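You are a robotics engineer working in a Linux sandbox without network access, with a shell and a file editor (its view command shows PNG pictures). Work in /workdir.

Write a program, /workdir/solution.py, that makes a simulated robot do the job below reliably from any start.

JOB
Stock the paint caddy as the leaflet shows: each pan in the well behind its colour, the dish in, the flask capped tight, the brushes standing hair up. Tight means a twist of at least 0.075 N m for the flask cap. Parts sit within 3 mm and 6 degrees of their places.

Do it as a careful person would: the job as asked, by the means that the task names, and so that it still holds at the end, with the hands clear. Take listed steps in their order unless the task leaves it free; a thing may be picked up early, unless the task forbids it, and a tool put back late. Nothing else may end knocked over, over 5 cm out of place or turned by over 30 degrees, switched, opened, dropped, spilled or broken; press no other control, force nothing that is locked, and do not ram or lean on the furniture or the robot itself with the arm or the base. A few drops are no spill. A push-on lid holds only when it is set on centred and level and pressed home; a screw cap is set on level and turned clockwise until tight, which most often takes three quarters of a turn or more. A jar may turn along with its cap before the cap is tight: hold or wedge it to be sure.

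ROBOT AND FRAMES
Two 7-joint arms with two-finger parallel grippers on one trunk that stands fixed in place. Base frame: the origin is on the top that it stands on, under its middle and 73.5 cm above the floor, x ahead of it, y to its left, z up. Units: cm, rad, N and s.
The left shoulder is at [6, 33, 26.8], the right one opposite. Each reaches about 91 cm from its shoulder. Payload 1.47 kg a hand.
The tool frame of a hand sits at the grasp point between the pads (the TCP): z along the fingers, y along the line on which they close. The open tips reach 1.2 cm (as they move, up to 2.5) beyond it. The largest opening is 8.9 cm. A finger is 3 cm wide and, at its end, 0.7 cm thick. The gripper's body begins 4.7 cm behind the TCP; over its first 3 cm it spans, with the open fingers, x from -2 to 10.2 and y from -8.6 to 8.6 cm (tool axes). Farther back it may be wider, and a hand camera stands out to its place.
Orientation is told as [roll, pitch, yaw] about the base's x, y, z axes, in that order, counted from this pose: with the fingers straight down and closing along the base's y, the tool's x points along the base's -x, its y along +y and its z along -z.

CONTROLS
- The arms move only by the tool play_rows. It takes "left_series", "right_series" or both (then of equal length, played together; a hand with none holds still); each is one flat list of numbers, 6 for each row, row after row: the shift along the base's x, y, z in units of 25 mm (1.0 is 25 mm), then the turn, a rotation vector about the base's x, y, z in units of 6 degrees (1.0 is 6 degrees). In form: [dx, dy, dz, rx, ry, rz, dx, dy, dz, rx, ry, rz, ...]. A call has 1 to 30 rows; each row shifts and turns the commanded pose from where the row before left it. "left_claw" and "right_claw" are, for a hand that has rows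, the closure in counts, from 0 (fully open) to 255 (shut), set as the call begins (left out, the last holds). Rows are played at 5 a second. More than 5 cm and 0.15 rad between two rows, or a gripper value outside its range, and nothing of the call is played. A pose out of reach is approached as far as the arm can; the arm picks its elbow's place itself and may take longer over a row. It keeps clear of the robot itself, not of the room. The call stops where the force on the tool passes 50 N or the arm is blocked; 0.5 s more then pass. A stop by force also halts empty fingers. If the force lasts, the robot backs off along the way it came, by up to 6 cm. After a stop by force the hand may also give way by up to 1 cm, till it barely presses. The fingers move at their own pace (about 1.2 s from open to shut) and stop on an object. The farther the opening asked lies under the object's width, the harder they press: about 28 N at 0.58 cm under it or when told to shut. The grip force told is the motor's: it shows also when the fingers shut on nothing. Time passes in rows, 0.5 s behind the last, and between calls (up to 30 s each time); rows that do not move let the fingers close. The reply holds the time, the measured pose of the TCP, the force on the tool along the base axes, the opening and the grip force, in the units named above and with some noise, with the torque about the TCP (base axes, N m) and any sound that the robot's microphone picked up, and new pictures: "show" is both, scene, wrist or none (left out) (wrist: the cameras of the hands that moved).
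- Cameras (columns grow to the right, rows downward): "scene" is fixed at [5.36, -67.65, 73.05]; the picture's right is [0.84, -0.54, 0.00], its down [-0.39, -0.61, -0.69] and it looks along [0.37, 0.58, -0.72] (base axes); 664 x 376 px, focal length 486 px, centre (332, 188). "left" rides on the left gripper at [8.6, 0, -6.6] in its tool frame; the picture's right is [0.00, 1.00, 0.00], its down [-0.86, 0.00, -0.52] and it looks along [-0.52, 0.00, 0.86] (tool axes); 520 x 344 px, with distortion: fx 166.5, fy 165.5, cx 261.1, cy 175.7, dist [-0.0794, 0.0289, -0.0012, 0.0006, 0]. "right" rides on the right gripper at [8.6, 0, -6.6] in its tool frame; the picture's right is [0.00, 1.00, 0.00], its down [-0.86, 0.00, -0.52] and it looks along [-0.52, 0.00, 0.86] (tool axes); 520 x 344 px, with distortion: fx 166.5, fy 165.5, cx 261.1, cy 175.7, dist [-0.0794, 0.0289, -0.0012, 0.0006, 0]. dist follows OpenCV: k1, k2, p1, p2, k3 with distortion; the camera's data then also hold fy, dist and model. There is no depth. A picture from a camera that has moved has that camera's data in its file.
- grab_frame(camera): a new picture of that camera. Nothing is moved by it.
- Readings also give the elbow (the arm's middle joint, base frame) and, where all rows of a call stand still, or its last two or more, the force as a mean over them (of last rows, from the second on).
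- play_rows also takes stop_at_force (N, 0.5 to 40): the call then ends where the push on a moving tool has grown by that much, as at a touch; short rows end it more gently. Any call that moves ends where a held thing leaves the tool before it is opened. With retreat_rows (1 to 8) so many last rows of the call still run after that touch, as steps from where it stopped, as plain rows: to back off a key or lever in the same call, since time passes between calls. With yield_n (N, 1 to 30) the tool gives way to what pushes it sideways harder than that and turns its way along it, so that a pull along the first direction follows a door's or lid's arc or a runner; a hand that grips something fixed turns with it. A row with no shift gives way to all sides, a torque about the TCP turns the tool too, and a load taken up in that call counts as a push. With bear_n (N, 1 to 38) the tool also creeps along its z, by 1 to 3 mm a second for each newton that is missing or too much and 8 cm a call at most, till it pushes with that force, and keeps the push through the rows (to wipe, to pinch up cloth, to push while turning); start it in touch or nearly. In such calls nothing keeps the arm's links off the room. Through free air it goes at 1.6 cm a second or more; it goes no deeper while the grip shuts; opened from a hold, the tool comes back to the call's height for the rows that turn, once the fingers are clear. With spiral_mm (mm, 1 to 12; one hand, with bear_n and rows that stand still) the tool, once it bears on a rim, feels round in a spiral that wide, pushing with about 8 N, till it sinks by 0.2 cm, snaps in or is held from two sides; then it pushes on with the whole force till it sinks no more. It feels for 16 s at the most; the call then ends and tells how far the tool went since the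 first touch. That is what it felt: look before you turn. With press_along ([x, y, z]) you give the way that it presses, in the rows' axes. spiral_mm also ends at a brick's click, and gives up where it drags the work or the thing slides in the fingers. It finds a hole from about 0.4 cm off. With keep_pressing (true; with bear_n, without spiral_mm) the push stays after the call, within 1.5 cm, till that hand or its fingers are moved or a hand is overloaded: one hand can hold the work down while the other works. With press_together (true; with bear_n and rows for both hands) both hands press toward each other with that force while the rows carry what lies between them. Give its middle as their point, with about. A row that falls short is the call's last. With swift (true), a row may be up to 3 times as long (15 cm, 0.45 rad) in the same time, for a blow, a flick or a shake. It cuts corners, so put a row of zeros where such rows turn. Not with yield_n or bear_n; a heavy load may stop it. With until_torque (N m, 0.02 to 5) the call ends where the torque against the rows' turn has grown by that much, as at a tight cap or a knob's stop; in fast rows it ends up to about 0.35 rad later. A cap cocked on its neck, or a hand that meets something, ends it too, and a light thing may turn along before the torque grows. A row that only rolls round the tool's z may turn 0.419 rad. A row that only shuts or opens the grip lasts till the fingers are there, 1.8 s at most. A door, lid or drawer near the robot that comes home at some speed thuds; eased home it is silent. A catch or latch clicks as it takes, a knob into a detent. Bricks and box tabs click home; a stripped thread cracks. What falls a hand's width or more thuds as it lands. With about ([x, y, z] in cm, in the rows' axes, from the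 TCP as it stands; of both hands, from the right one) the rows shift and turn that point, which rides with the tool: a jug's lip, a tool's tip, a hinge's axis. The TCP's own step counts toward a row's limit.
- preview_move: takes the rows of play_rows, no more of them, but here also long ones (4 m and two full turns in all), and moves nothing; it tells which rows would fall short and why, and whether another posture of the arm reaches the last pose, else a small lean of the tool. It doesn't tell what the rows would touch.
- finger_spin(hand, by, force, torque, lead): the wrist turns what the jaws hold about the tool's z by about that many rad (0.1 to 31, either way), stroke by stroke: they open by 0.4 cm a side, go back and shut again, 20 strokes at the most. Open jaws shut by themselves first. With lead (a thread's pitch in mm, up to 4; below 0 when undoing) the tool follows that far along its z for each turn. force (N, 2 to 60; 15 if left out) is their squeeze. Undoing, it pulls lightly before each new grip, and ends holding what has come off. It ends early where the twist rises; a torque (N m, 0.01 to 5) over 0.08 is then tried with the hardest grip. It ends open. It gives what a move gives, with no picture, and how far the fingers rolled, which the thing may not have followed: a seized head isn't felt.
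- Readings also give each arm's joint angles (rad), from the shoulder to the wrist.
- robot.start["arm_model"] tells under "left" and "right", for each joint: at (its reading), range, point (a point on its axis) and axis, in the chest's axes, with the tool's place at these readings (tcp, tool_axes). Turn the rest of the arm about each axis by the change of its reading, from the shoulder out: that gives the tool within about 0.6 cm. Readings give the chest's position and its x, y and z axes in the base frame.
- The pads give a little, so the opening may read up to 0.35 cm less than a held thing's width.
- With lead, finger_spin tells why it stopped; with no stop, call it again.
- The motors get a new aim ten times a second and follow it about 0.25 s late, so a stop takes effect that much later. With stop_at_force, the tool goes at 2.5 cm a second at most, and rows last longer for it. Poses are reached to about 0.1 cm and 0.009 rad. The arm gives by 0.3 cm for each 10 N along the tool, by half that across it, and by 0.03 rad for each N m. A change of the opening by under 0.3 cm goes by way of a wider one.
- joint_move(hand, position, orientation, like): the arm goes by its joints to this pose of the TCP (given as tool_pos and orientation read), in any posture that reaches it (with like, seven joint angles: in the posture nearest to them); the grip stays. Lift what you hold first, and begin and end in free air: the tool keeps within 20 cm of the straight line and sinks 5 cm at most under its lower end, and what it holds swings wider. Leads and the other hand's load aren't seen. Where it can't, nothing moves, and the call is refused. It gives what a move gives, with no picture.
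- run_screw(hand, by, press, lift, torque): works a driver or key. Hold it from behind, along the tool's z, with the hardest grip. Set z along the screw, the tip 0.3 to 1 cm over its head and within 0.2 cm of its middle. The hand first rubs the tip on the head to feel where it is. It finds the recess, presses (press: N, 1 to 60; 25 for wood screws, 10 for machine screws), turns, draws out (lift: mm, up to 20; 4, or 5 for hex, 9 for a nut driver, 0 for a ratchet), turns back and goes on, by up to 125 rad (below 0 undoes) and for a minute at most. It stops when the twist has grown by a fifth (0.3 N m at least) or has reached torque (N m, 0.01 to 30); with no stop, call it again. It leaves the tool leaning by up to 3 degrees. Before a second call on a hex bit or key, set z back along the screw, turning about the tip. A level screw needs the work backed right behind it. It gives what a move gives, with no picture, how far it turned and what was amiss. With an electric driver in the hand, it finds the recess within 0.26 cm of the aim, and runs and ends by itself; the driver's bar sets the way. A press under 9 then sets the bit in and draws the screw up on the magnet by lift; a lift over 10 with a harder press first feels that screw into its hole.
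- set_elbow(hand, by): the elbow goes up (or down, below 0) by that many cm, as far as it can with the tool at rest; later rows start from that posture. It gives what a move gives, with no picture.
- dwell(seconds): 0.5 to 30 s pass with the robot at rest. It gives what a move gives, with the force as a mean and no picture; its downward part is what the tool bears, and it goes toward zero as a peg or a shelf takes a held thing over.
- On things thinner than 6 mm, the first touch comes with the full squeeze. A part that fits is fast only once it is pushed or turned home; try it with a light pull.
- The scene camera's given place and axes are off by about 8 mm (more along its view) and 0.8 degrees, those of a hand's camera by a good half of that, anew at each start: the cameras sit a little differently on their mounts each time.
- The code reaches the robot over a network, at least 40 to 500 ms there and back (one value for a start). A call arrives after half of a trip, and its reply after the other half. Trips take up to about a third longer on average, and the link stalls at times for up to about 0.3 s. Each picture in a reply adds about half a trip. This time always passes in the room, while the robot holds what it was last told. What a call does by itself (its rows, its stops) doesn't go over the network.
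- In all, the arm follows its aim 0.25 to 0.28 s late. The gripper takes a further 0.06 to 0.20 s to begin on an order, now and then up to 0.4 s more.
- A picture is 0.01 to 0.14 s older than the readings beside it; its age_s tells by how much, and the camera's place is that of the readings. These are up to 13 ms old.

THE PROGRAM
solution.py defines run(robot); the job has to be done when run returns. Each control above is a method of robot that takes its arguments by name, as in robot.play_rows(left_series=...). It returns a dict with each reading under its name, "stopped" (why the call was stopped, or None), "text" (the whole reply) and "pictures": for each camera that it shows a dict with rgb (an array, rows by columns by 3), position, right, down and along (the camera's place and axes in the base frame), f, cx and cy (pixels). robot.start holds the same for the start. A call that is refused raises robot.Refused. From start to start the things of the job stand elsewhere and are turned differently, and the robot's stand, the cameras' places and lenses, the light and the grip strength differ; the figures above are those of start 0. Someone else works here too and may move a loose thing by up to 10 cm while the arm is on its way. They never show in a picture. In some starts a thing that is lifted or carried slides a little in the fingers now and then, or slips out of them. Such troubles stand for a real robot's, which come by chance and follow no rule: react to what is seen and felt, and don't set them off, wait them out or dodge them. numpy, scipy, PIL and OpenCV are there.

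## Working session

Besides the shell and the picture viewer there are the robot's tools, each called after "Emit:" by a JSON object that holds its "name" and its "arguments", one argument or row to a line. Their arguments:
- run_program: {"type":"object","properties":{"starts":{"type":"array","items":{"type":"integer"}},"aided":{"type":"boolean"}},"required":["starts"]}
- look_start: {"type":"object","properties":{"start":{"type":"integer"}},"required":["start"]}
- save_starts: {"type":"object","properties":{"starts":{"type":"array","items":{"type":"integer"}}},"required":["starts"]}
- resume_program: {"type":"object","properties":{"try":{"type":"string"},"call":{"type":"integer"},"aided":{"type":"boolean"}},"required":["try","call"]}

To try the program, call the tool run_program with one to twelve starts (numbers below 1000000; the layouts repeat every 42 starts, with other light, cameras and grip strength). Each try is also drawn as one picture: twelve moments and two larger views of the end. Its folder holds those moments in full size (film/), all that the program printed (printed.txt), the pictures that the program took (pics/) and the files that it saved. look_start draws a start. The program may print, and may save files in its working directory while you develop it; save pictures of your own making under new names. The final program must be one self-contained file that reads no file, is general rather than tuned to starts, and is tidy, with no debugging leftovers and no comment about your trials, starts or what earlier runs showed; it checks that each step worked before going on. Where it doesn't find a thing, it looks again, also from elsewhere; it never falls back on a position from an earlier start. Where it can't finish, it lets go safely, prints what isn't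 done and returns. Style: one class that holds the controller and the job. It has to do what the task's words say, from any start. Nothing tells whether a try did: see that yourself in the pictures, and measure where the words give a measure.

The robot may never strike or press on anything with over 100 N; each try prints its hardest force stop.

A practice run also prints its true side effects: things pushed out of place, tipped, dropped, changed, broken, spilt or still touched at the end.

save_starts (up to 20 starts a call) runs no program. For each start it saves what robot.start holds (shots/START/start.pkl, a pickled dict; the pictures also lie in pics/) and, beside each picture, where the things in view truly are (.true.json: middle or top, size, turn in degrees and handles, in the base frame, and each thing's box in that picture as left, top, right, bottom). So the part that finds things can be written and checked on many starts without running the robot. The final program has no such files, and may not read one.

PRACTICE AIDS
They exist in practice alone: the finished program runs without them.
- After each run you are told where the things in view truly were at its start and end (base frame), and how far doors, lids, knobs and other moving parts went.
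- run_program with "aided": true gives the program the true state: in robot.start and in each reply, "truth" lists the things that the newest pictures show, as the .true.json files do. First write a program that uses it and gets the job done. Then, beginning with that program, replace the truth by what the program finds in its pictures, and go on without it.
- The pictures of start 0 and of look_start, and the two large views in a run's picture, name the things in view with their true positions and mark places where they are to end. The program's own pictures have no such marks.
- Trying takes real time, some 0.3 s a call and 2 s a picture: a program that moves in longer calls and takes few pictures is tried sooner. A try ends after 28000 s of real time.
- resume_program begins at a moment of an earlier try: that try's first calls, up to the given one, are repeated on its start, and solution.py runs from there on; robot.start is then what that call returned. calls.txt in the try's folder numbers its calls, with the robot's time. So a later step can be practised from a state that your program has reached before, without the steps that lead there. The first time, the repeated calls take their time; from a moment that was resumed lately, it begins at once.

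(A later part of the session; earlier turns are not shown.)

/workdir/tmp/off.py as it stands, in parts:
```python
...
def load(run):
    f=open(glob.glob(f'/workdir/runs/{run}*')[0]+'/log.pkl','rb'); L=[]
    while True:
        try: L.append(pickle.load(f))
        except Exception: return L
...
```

View /workdir/tmp/t1.png

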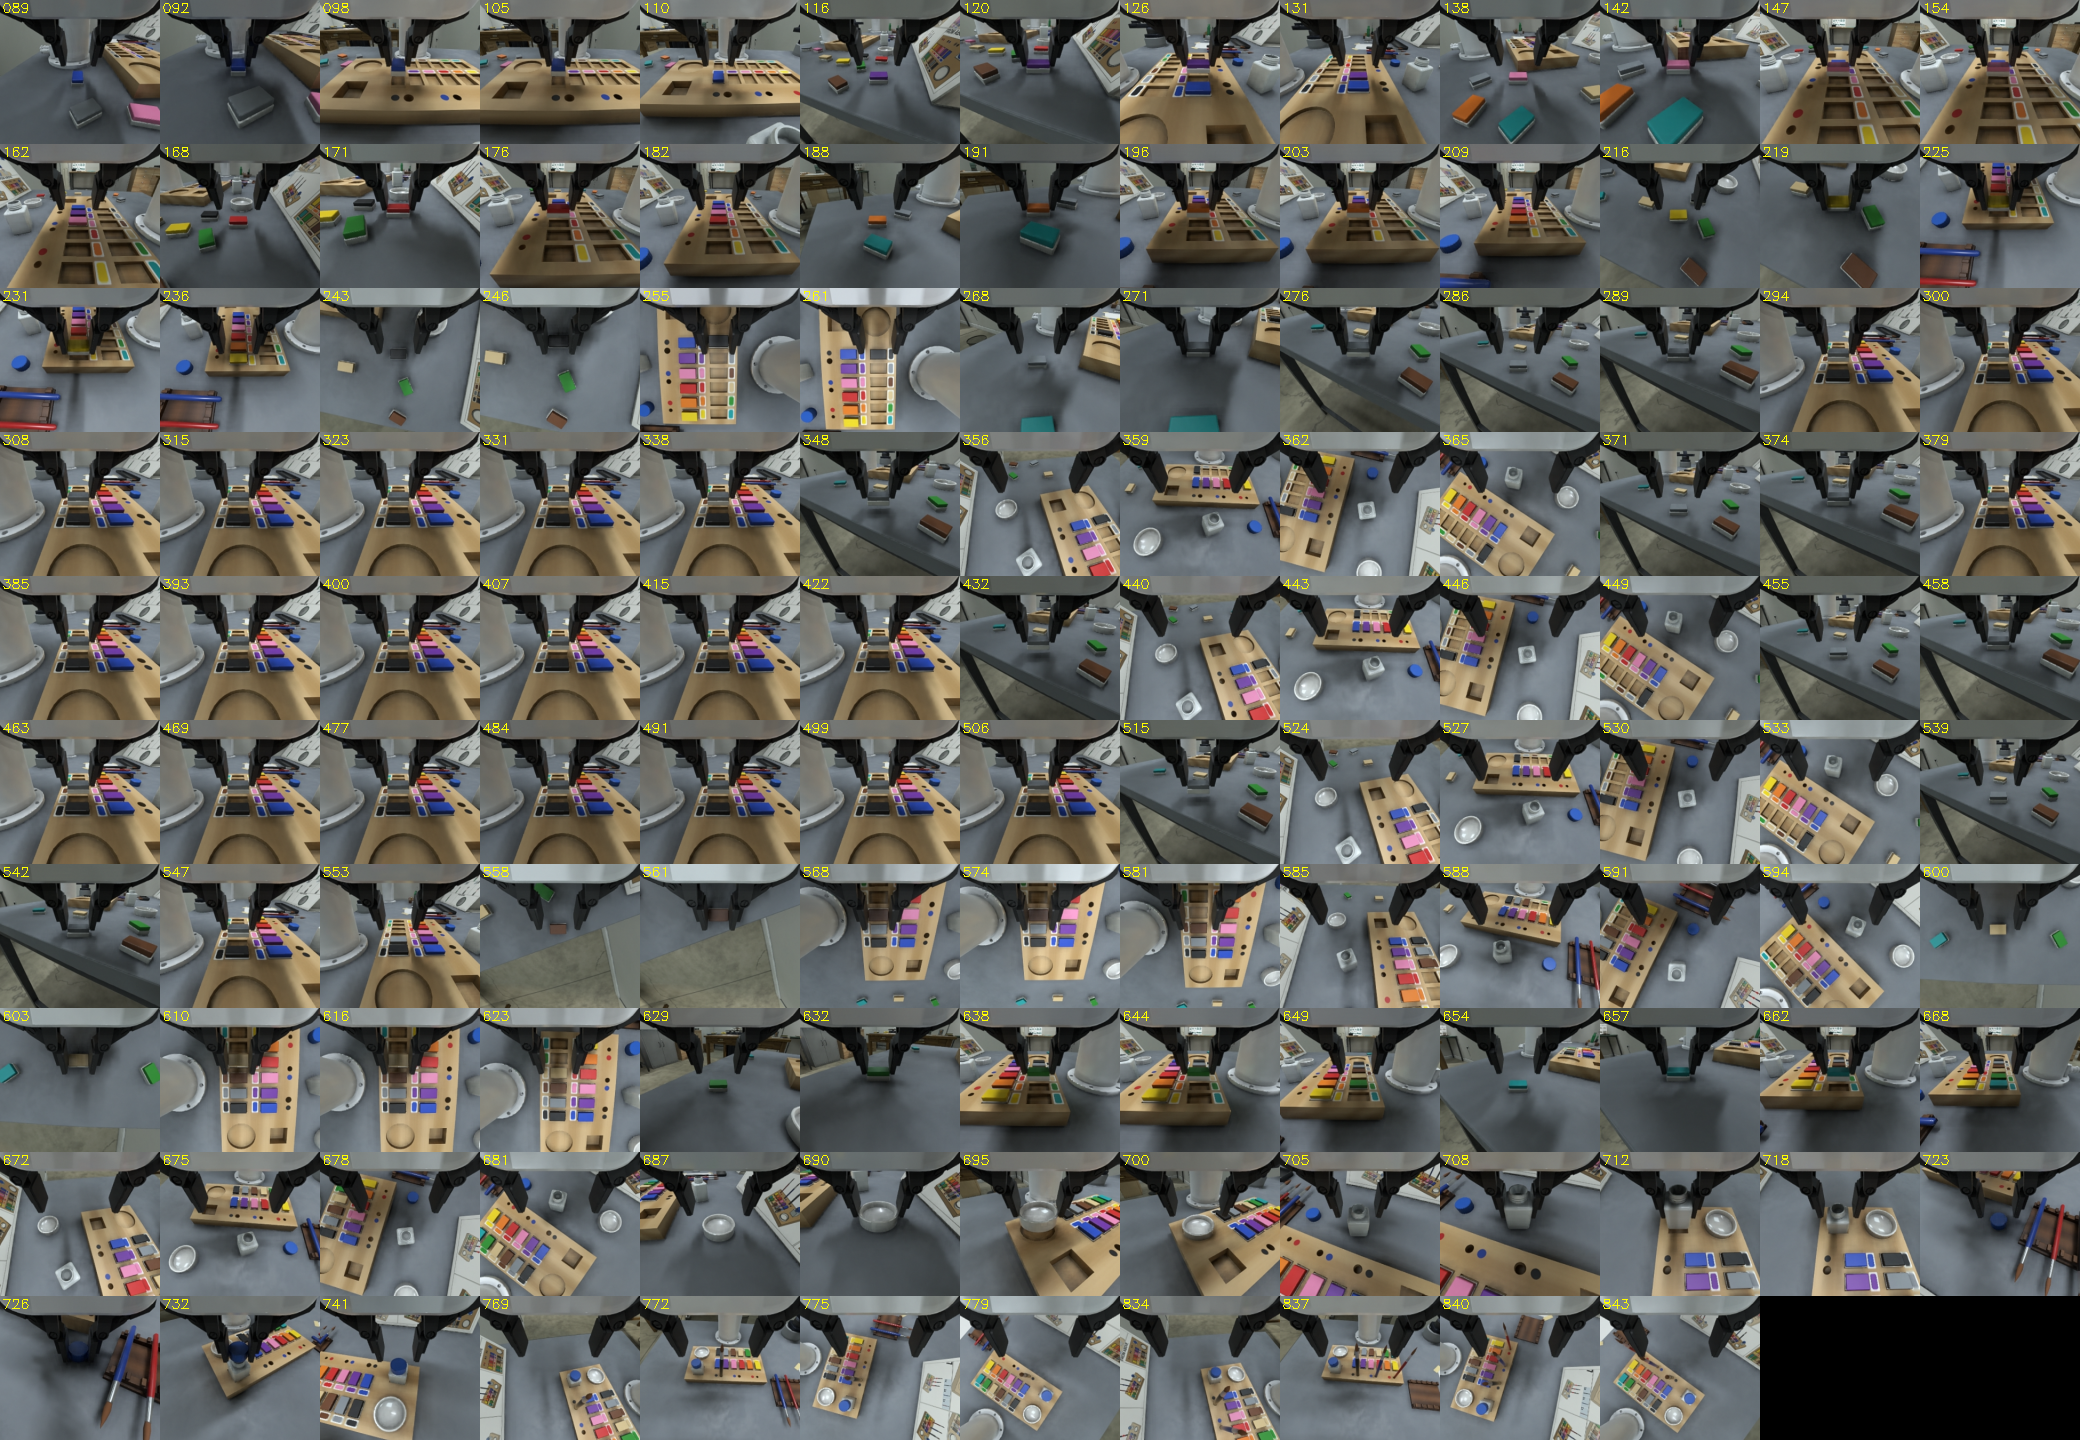

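View /workdir/tmp/t2.png

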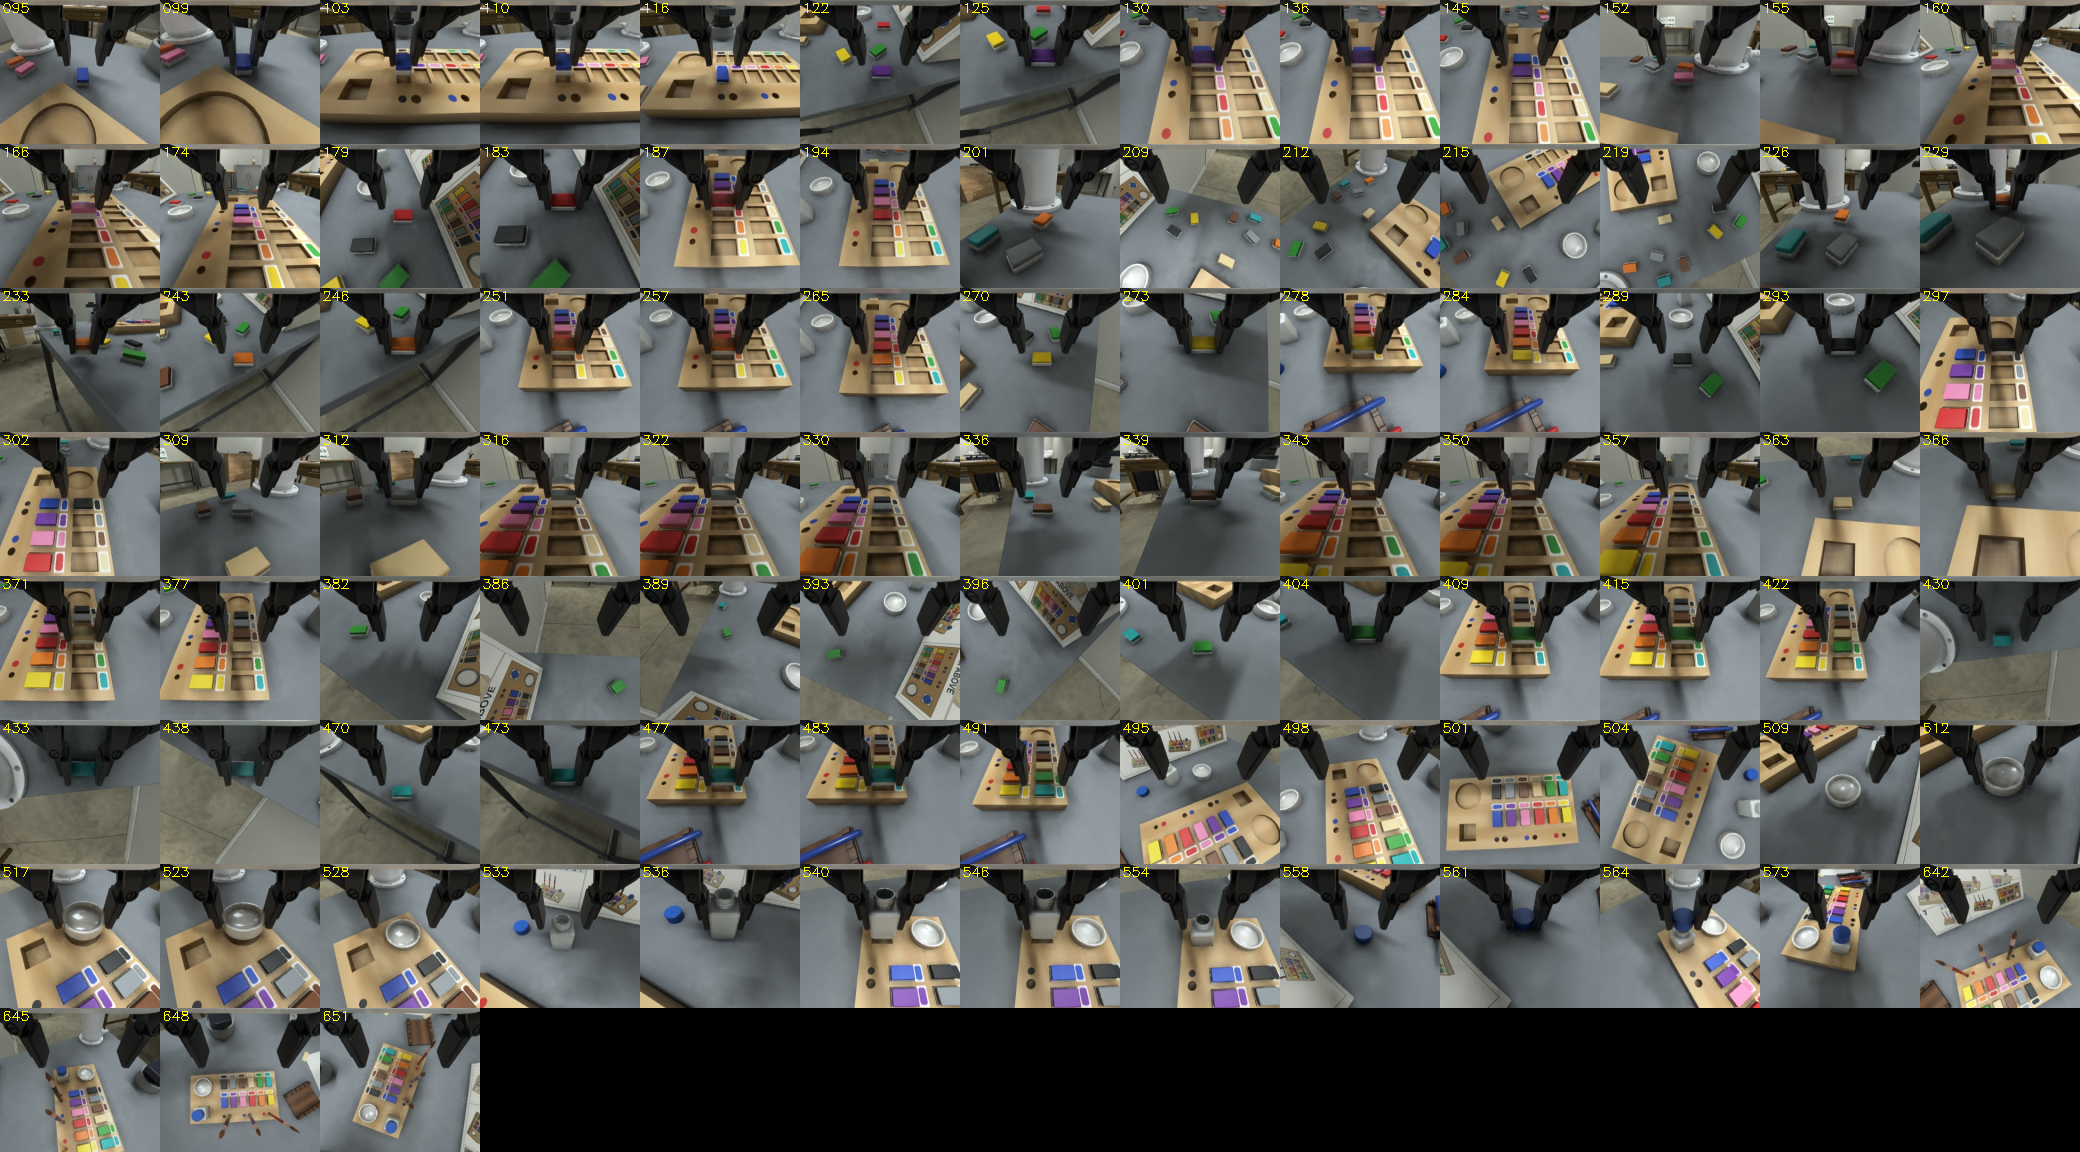

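```bash
cd /workdir && python3 - <<'EOF'
import glob,json,cv2,numpy as np
rows=[]
for s in (200,216,217,218,220,221,222,223,224):
    fs=sorted(glob.glob(f'runs/034_start{s}/pics/*.png'))[23:]
    z=[json.load(open(f[:-3]+'json'))['position'][2] for f in fs]
    high=[h>20.5 and 'right' in f for f,h in zip(fs,z)]
    starts=[i for i in range(1,len(fs)-3) if not high[i-1] and sum(high[i:i+4])>=3 and high[i]]
    print(s,len(fs),[fs[i].split('/')[-1][:3] for i in starts])
    for i in starts:
        if i>=len(fs)-5: continue
        ims=[]
        for f in fs[max(i-3,0):i+1]:
            im=cv2.resize(cv2.imread(f)[::-1,::-1][30:320,90:430],(238,203),interpolation=cv2.INTER_AREA); cv2.putText(im,f'{s} '+f.split('/')[-1][:3],(2,12),0,.45,(0,255,255)); ims.append(im)
        while len(ims)<4: ims.append(ims[0]*0)
        rows.append(np.hstack(ims))
if len(rows)%2: rows.append(rows[0]*0)
cv2.imwrite('tmp/t3.png',np.vstack([np.hstack(rows[i:i+2]) for i in range(0,len(rows),2)]))
EOF
cmp solution.py runs/034_start224/solution.py && echo same; grep -c "^class " solution.py; grep -nE "open\(|truth|pickle|print\(" solution.py
```

```text
200 113 ['100', '107', '126', '361', '636']
216 88 ['340', '488']
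217 90 ['106', '387', '540']
218 98 ['247', '398', '547']
220 87 ['350', '489']
221 96 ['198', '350', '383', '527']
222 94 ['248', '367', '405', '540']
223 92 ['347', '407', '516']
224 84 ['329', '474']
same
1
1591:            print(f"The robot refused a move: {refusal}")
1599:                print(f"Not done: the {thing.name} is not {wanted}.")
```

View /workdir/tmp/t3.png

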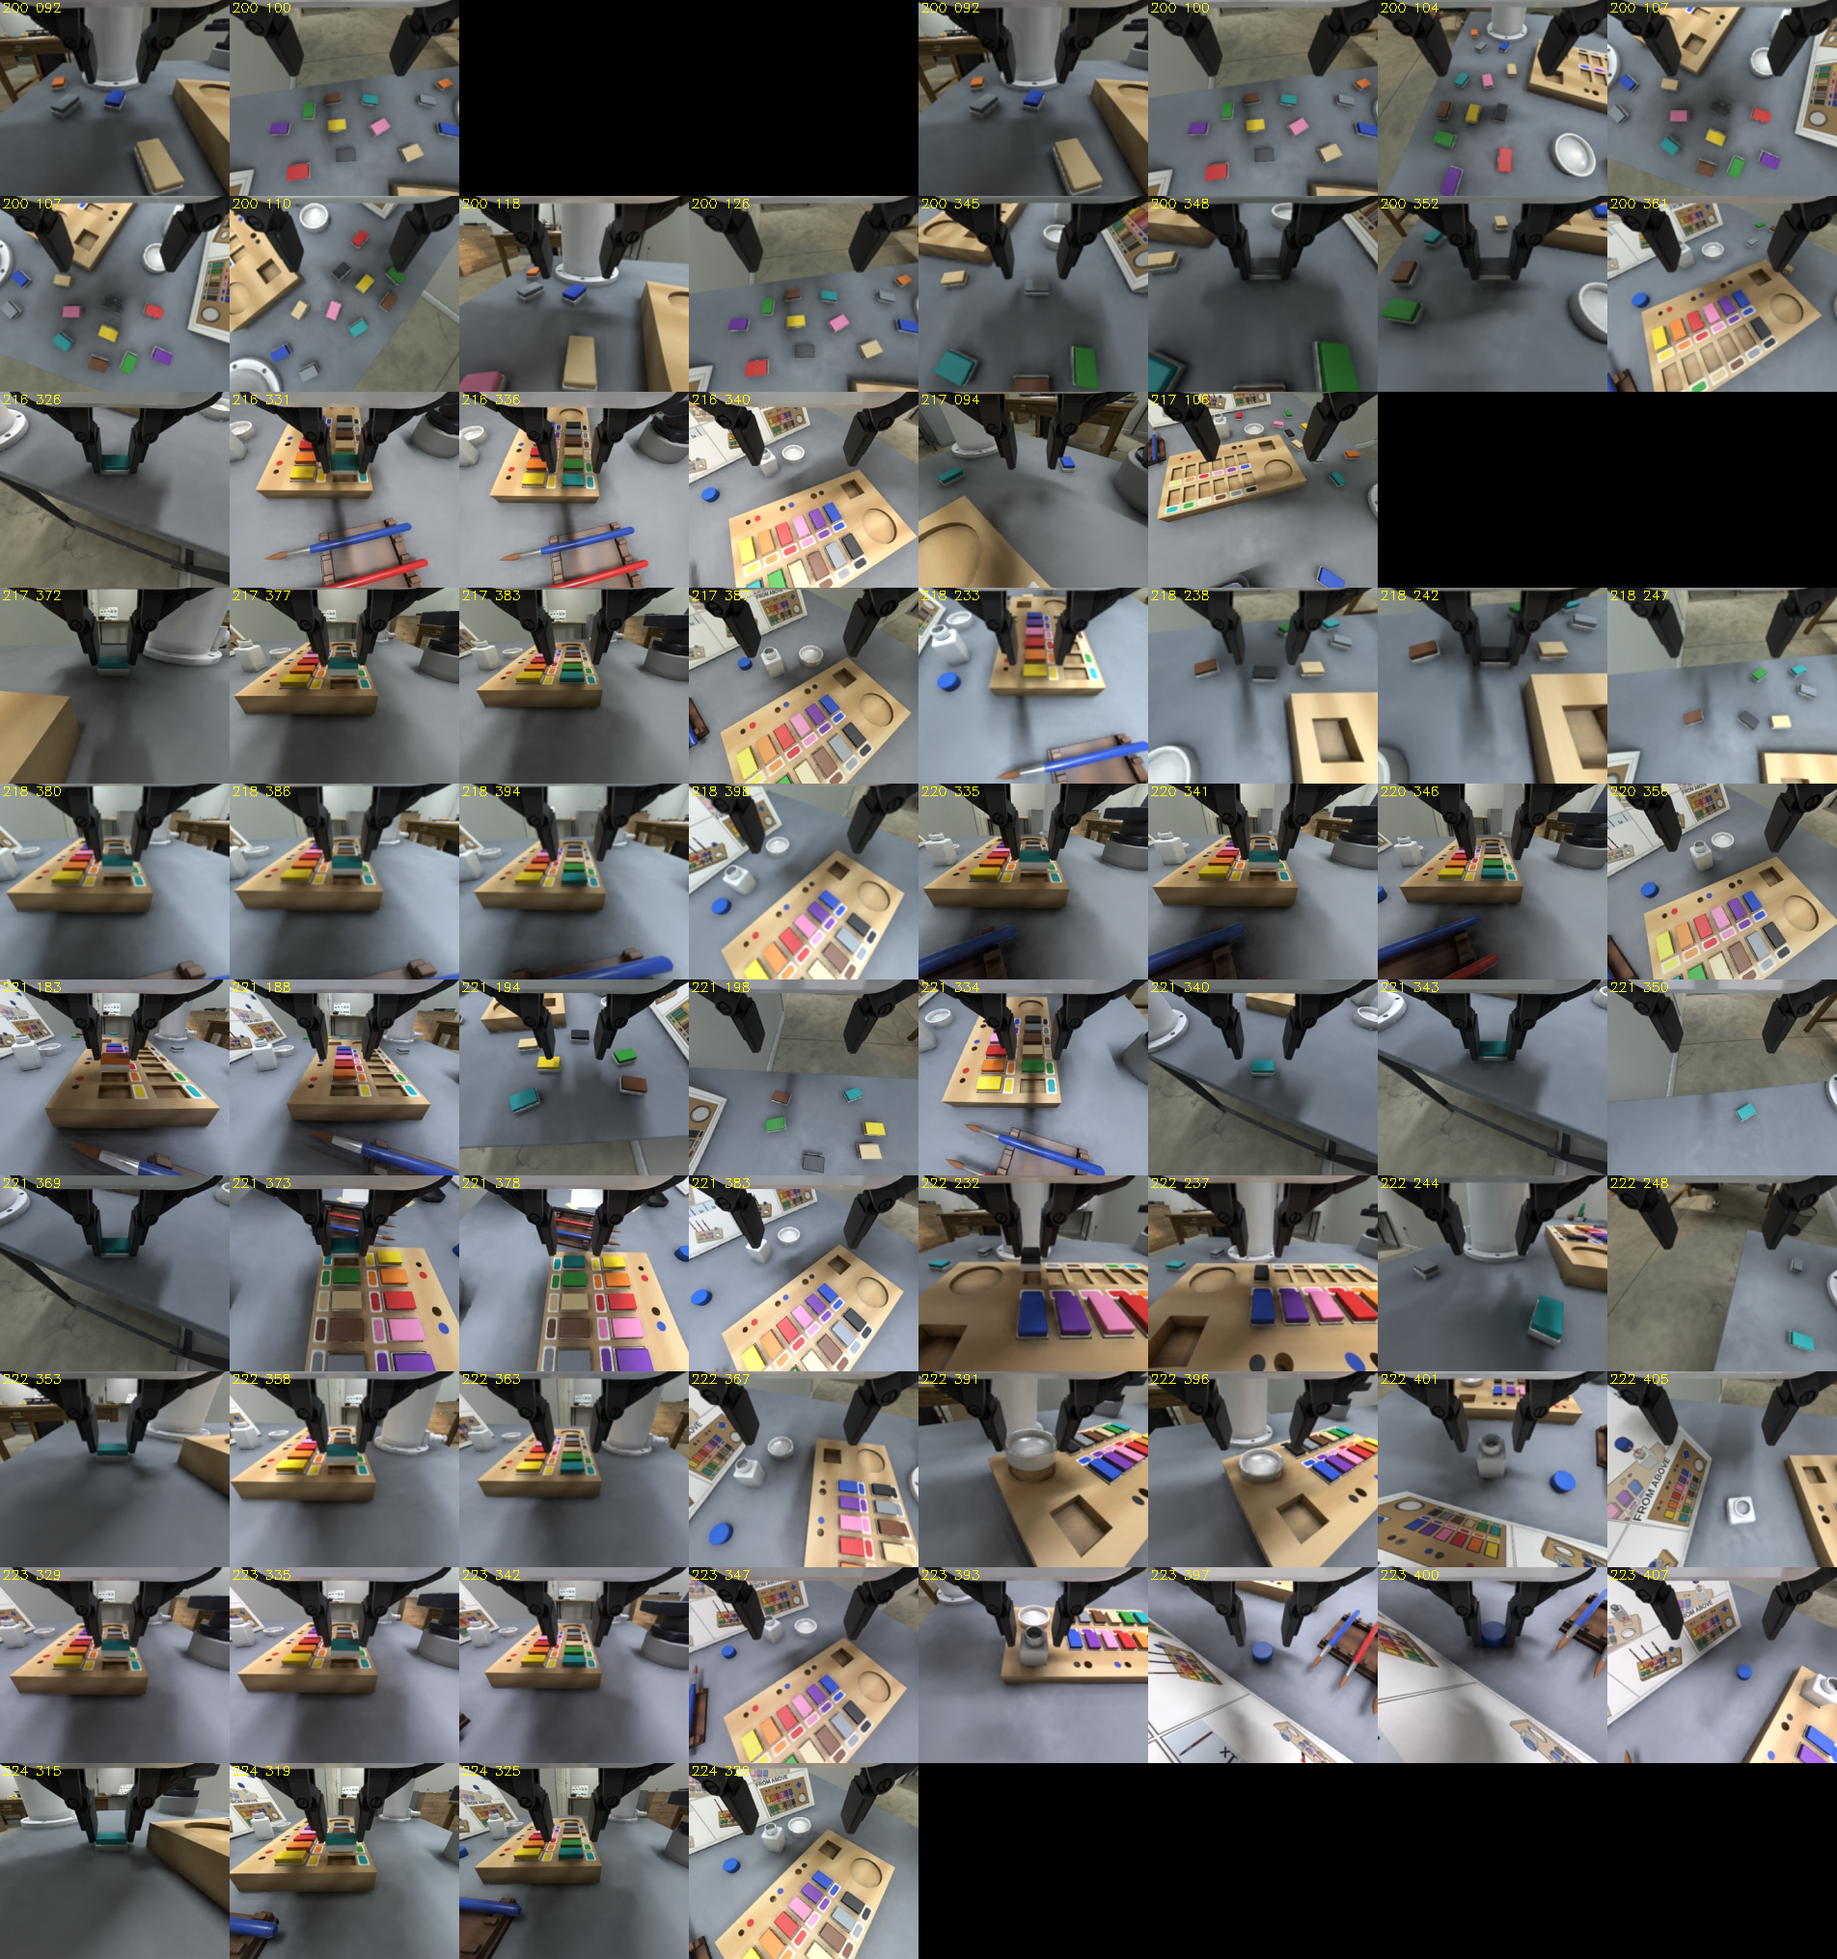

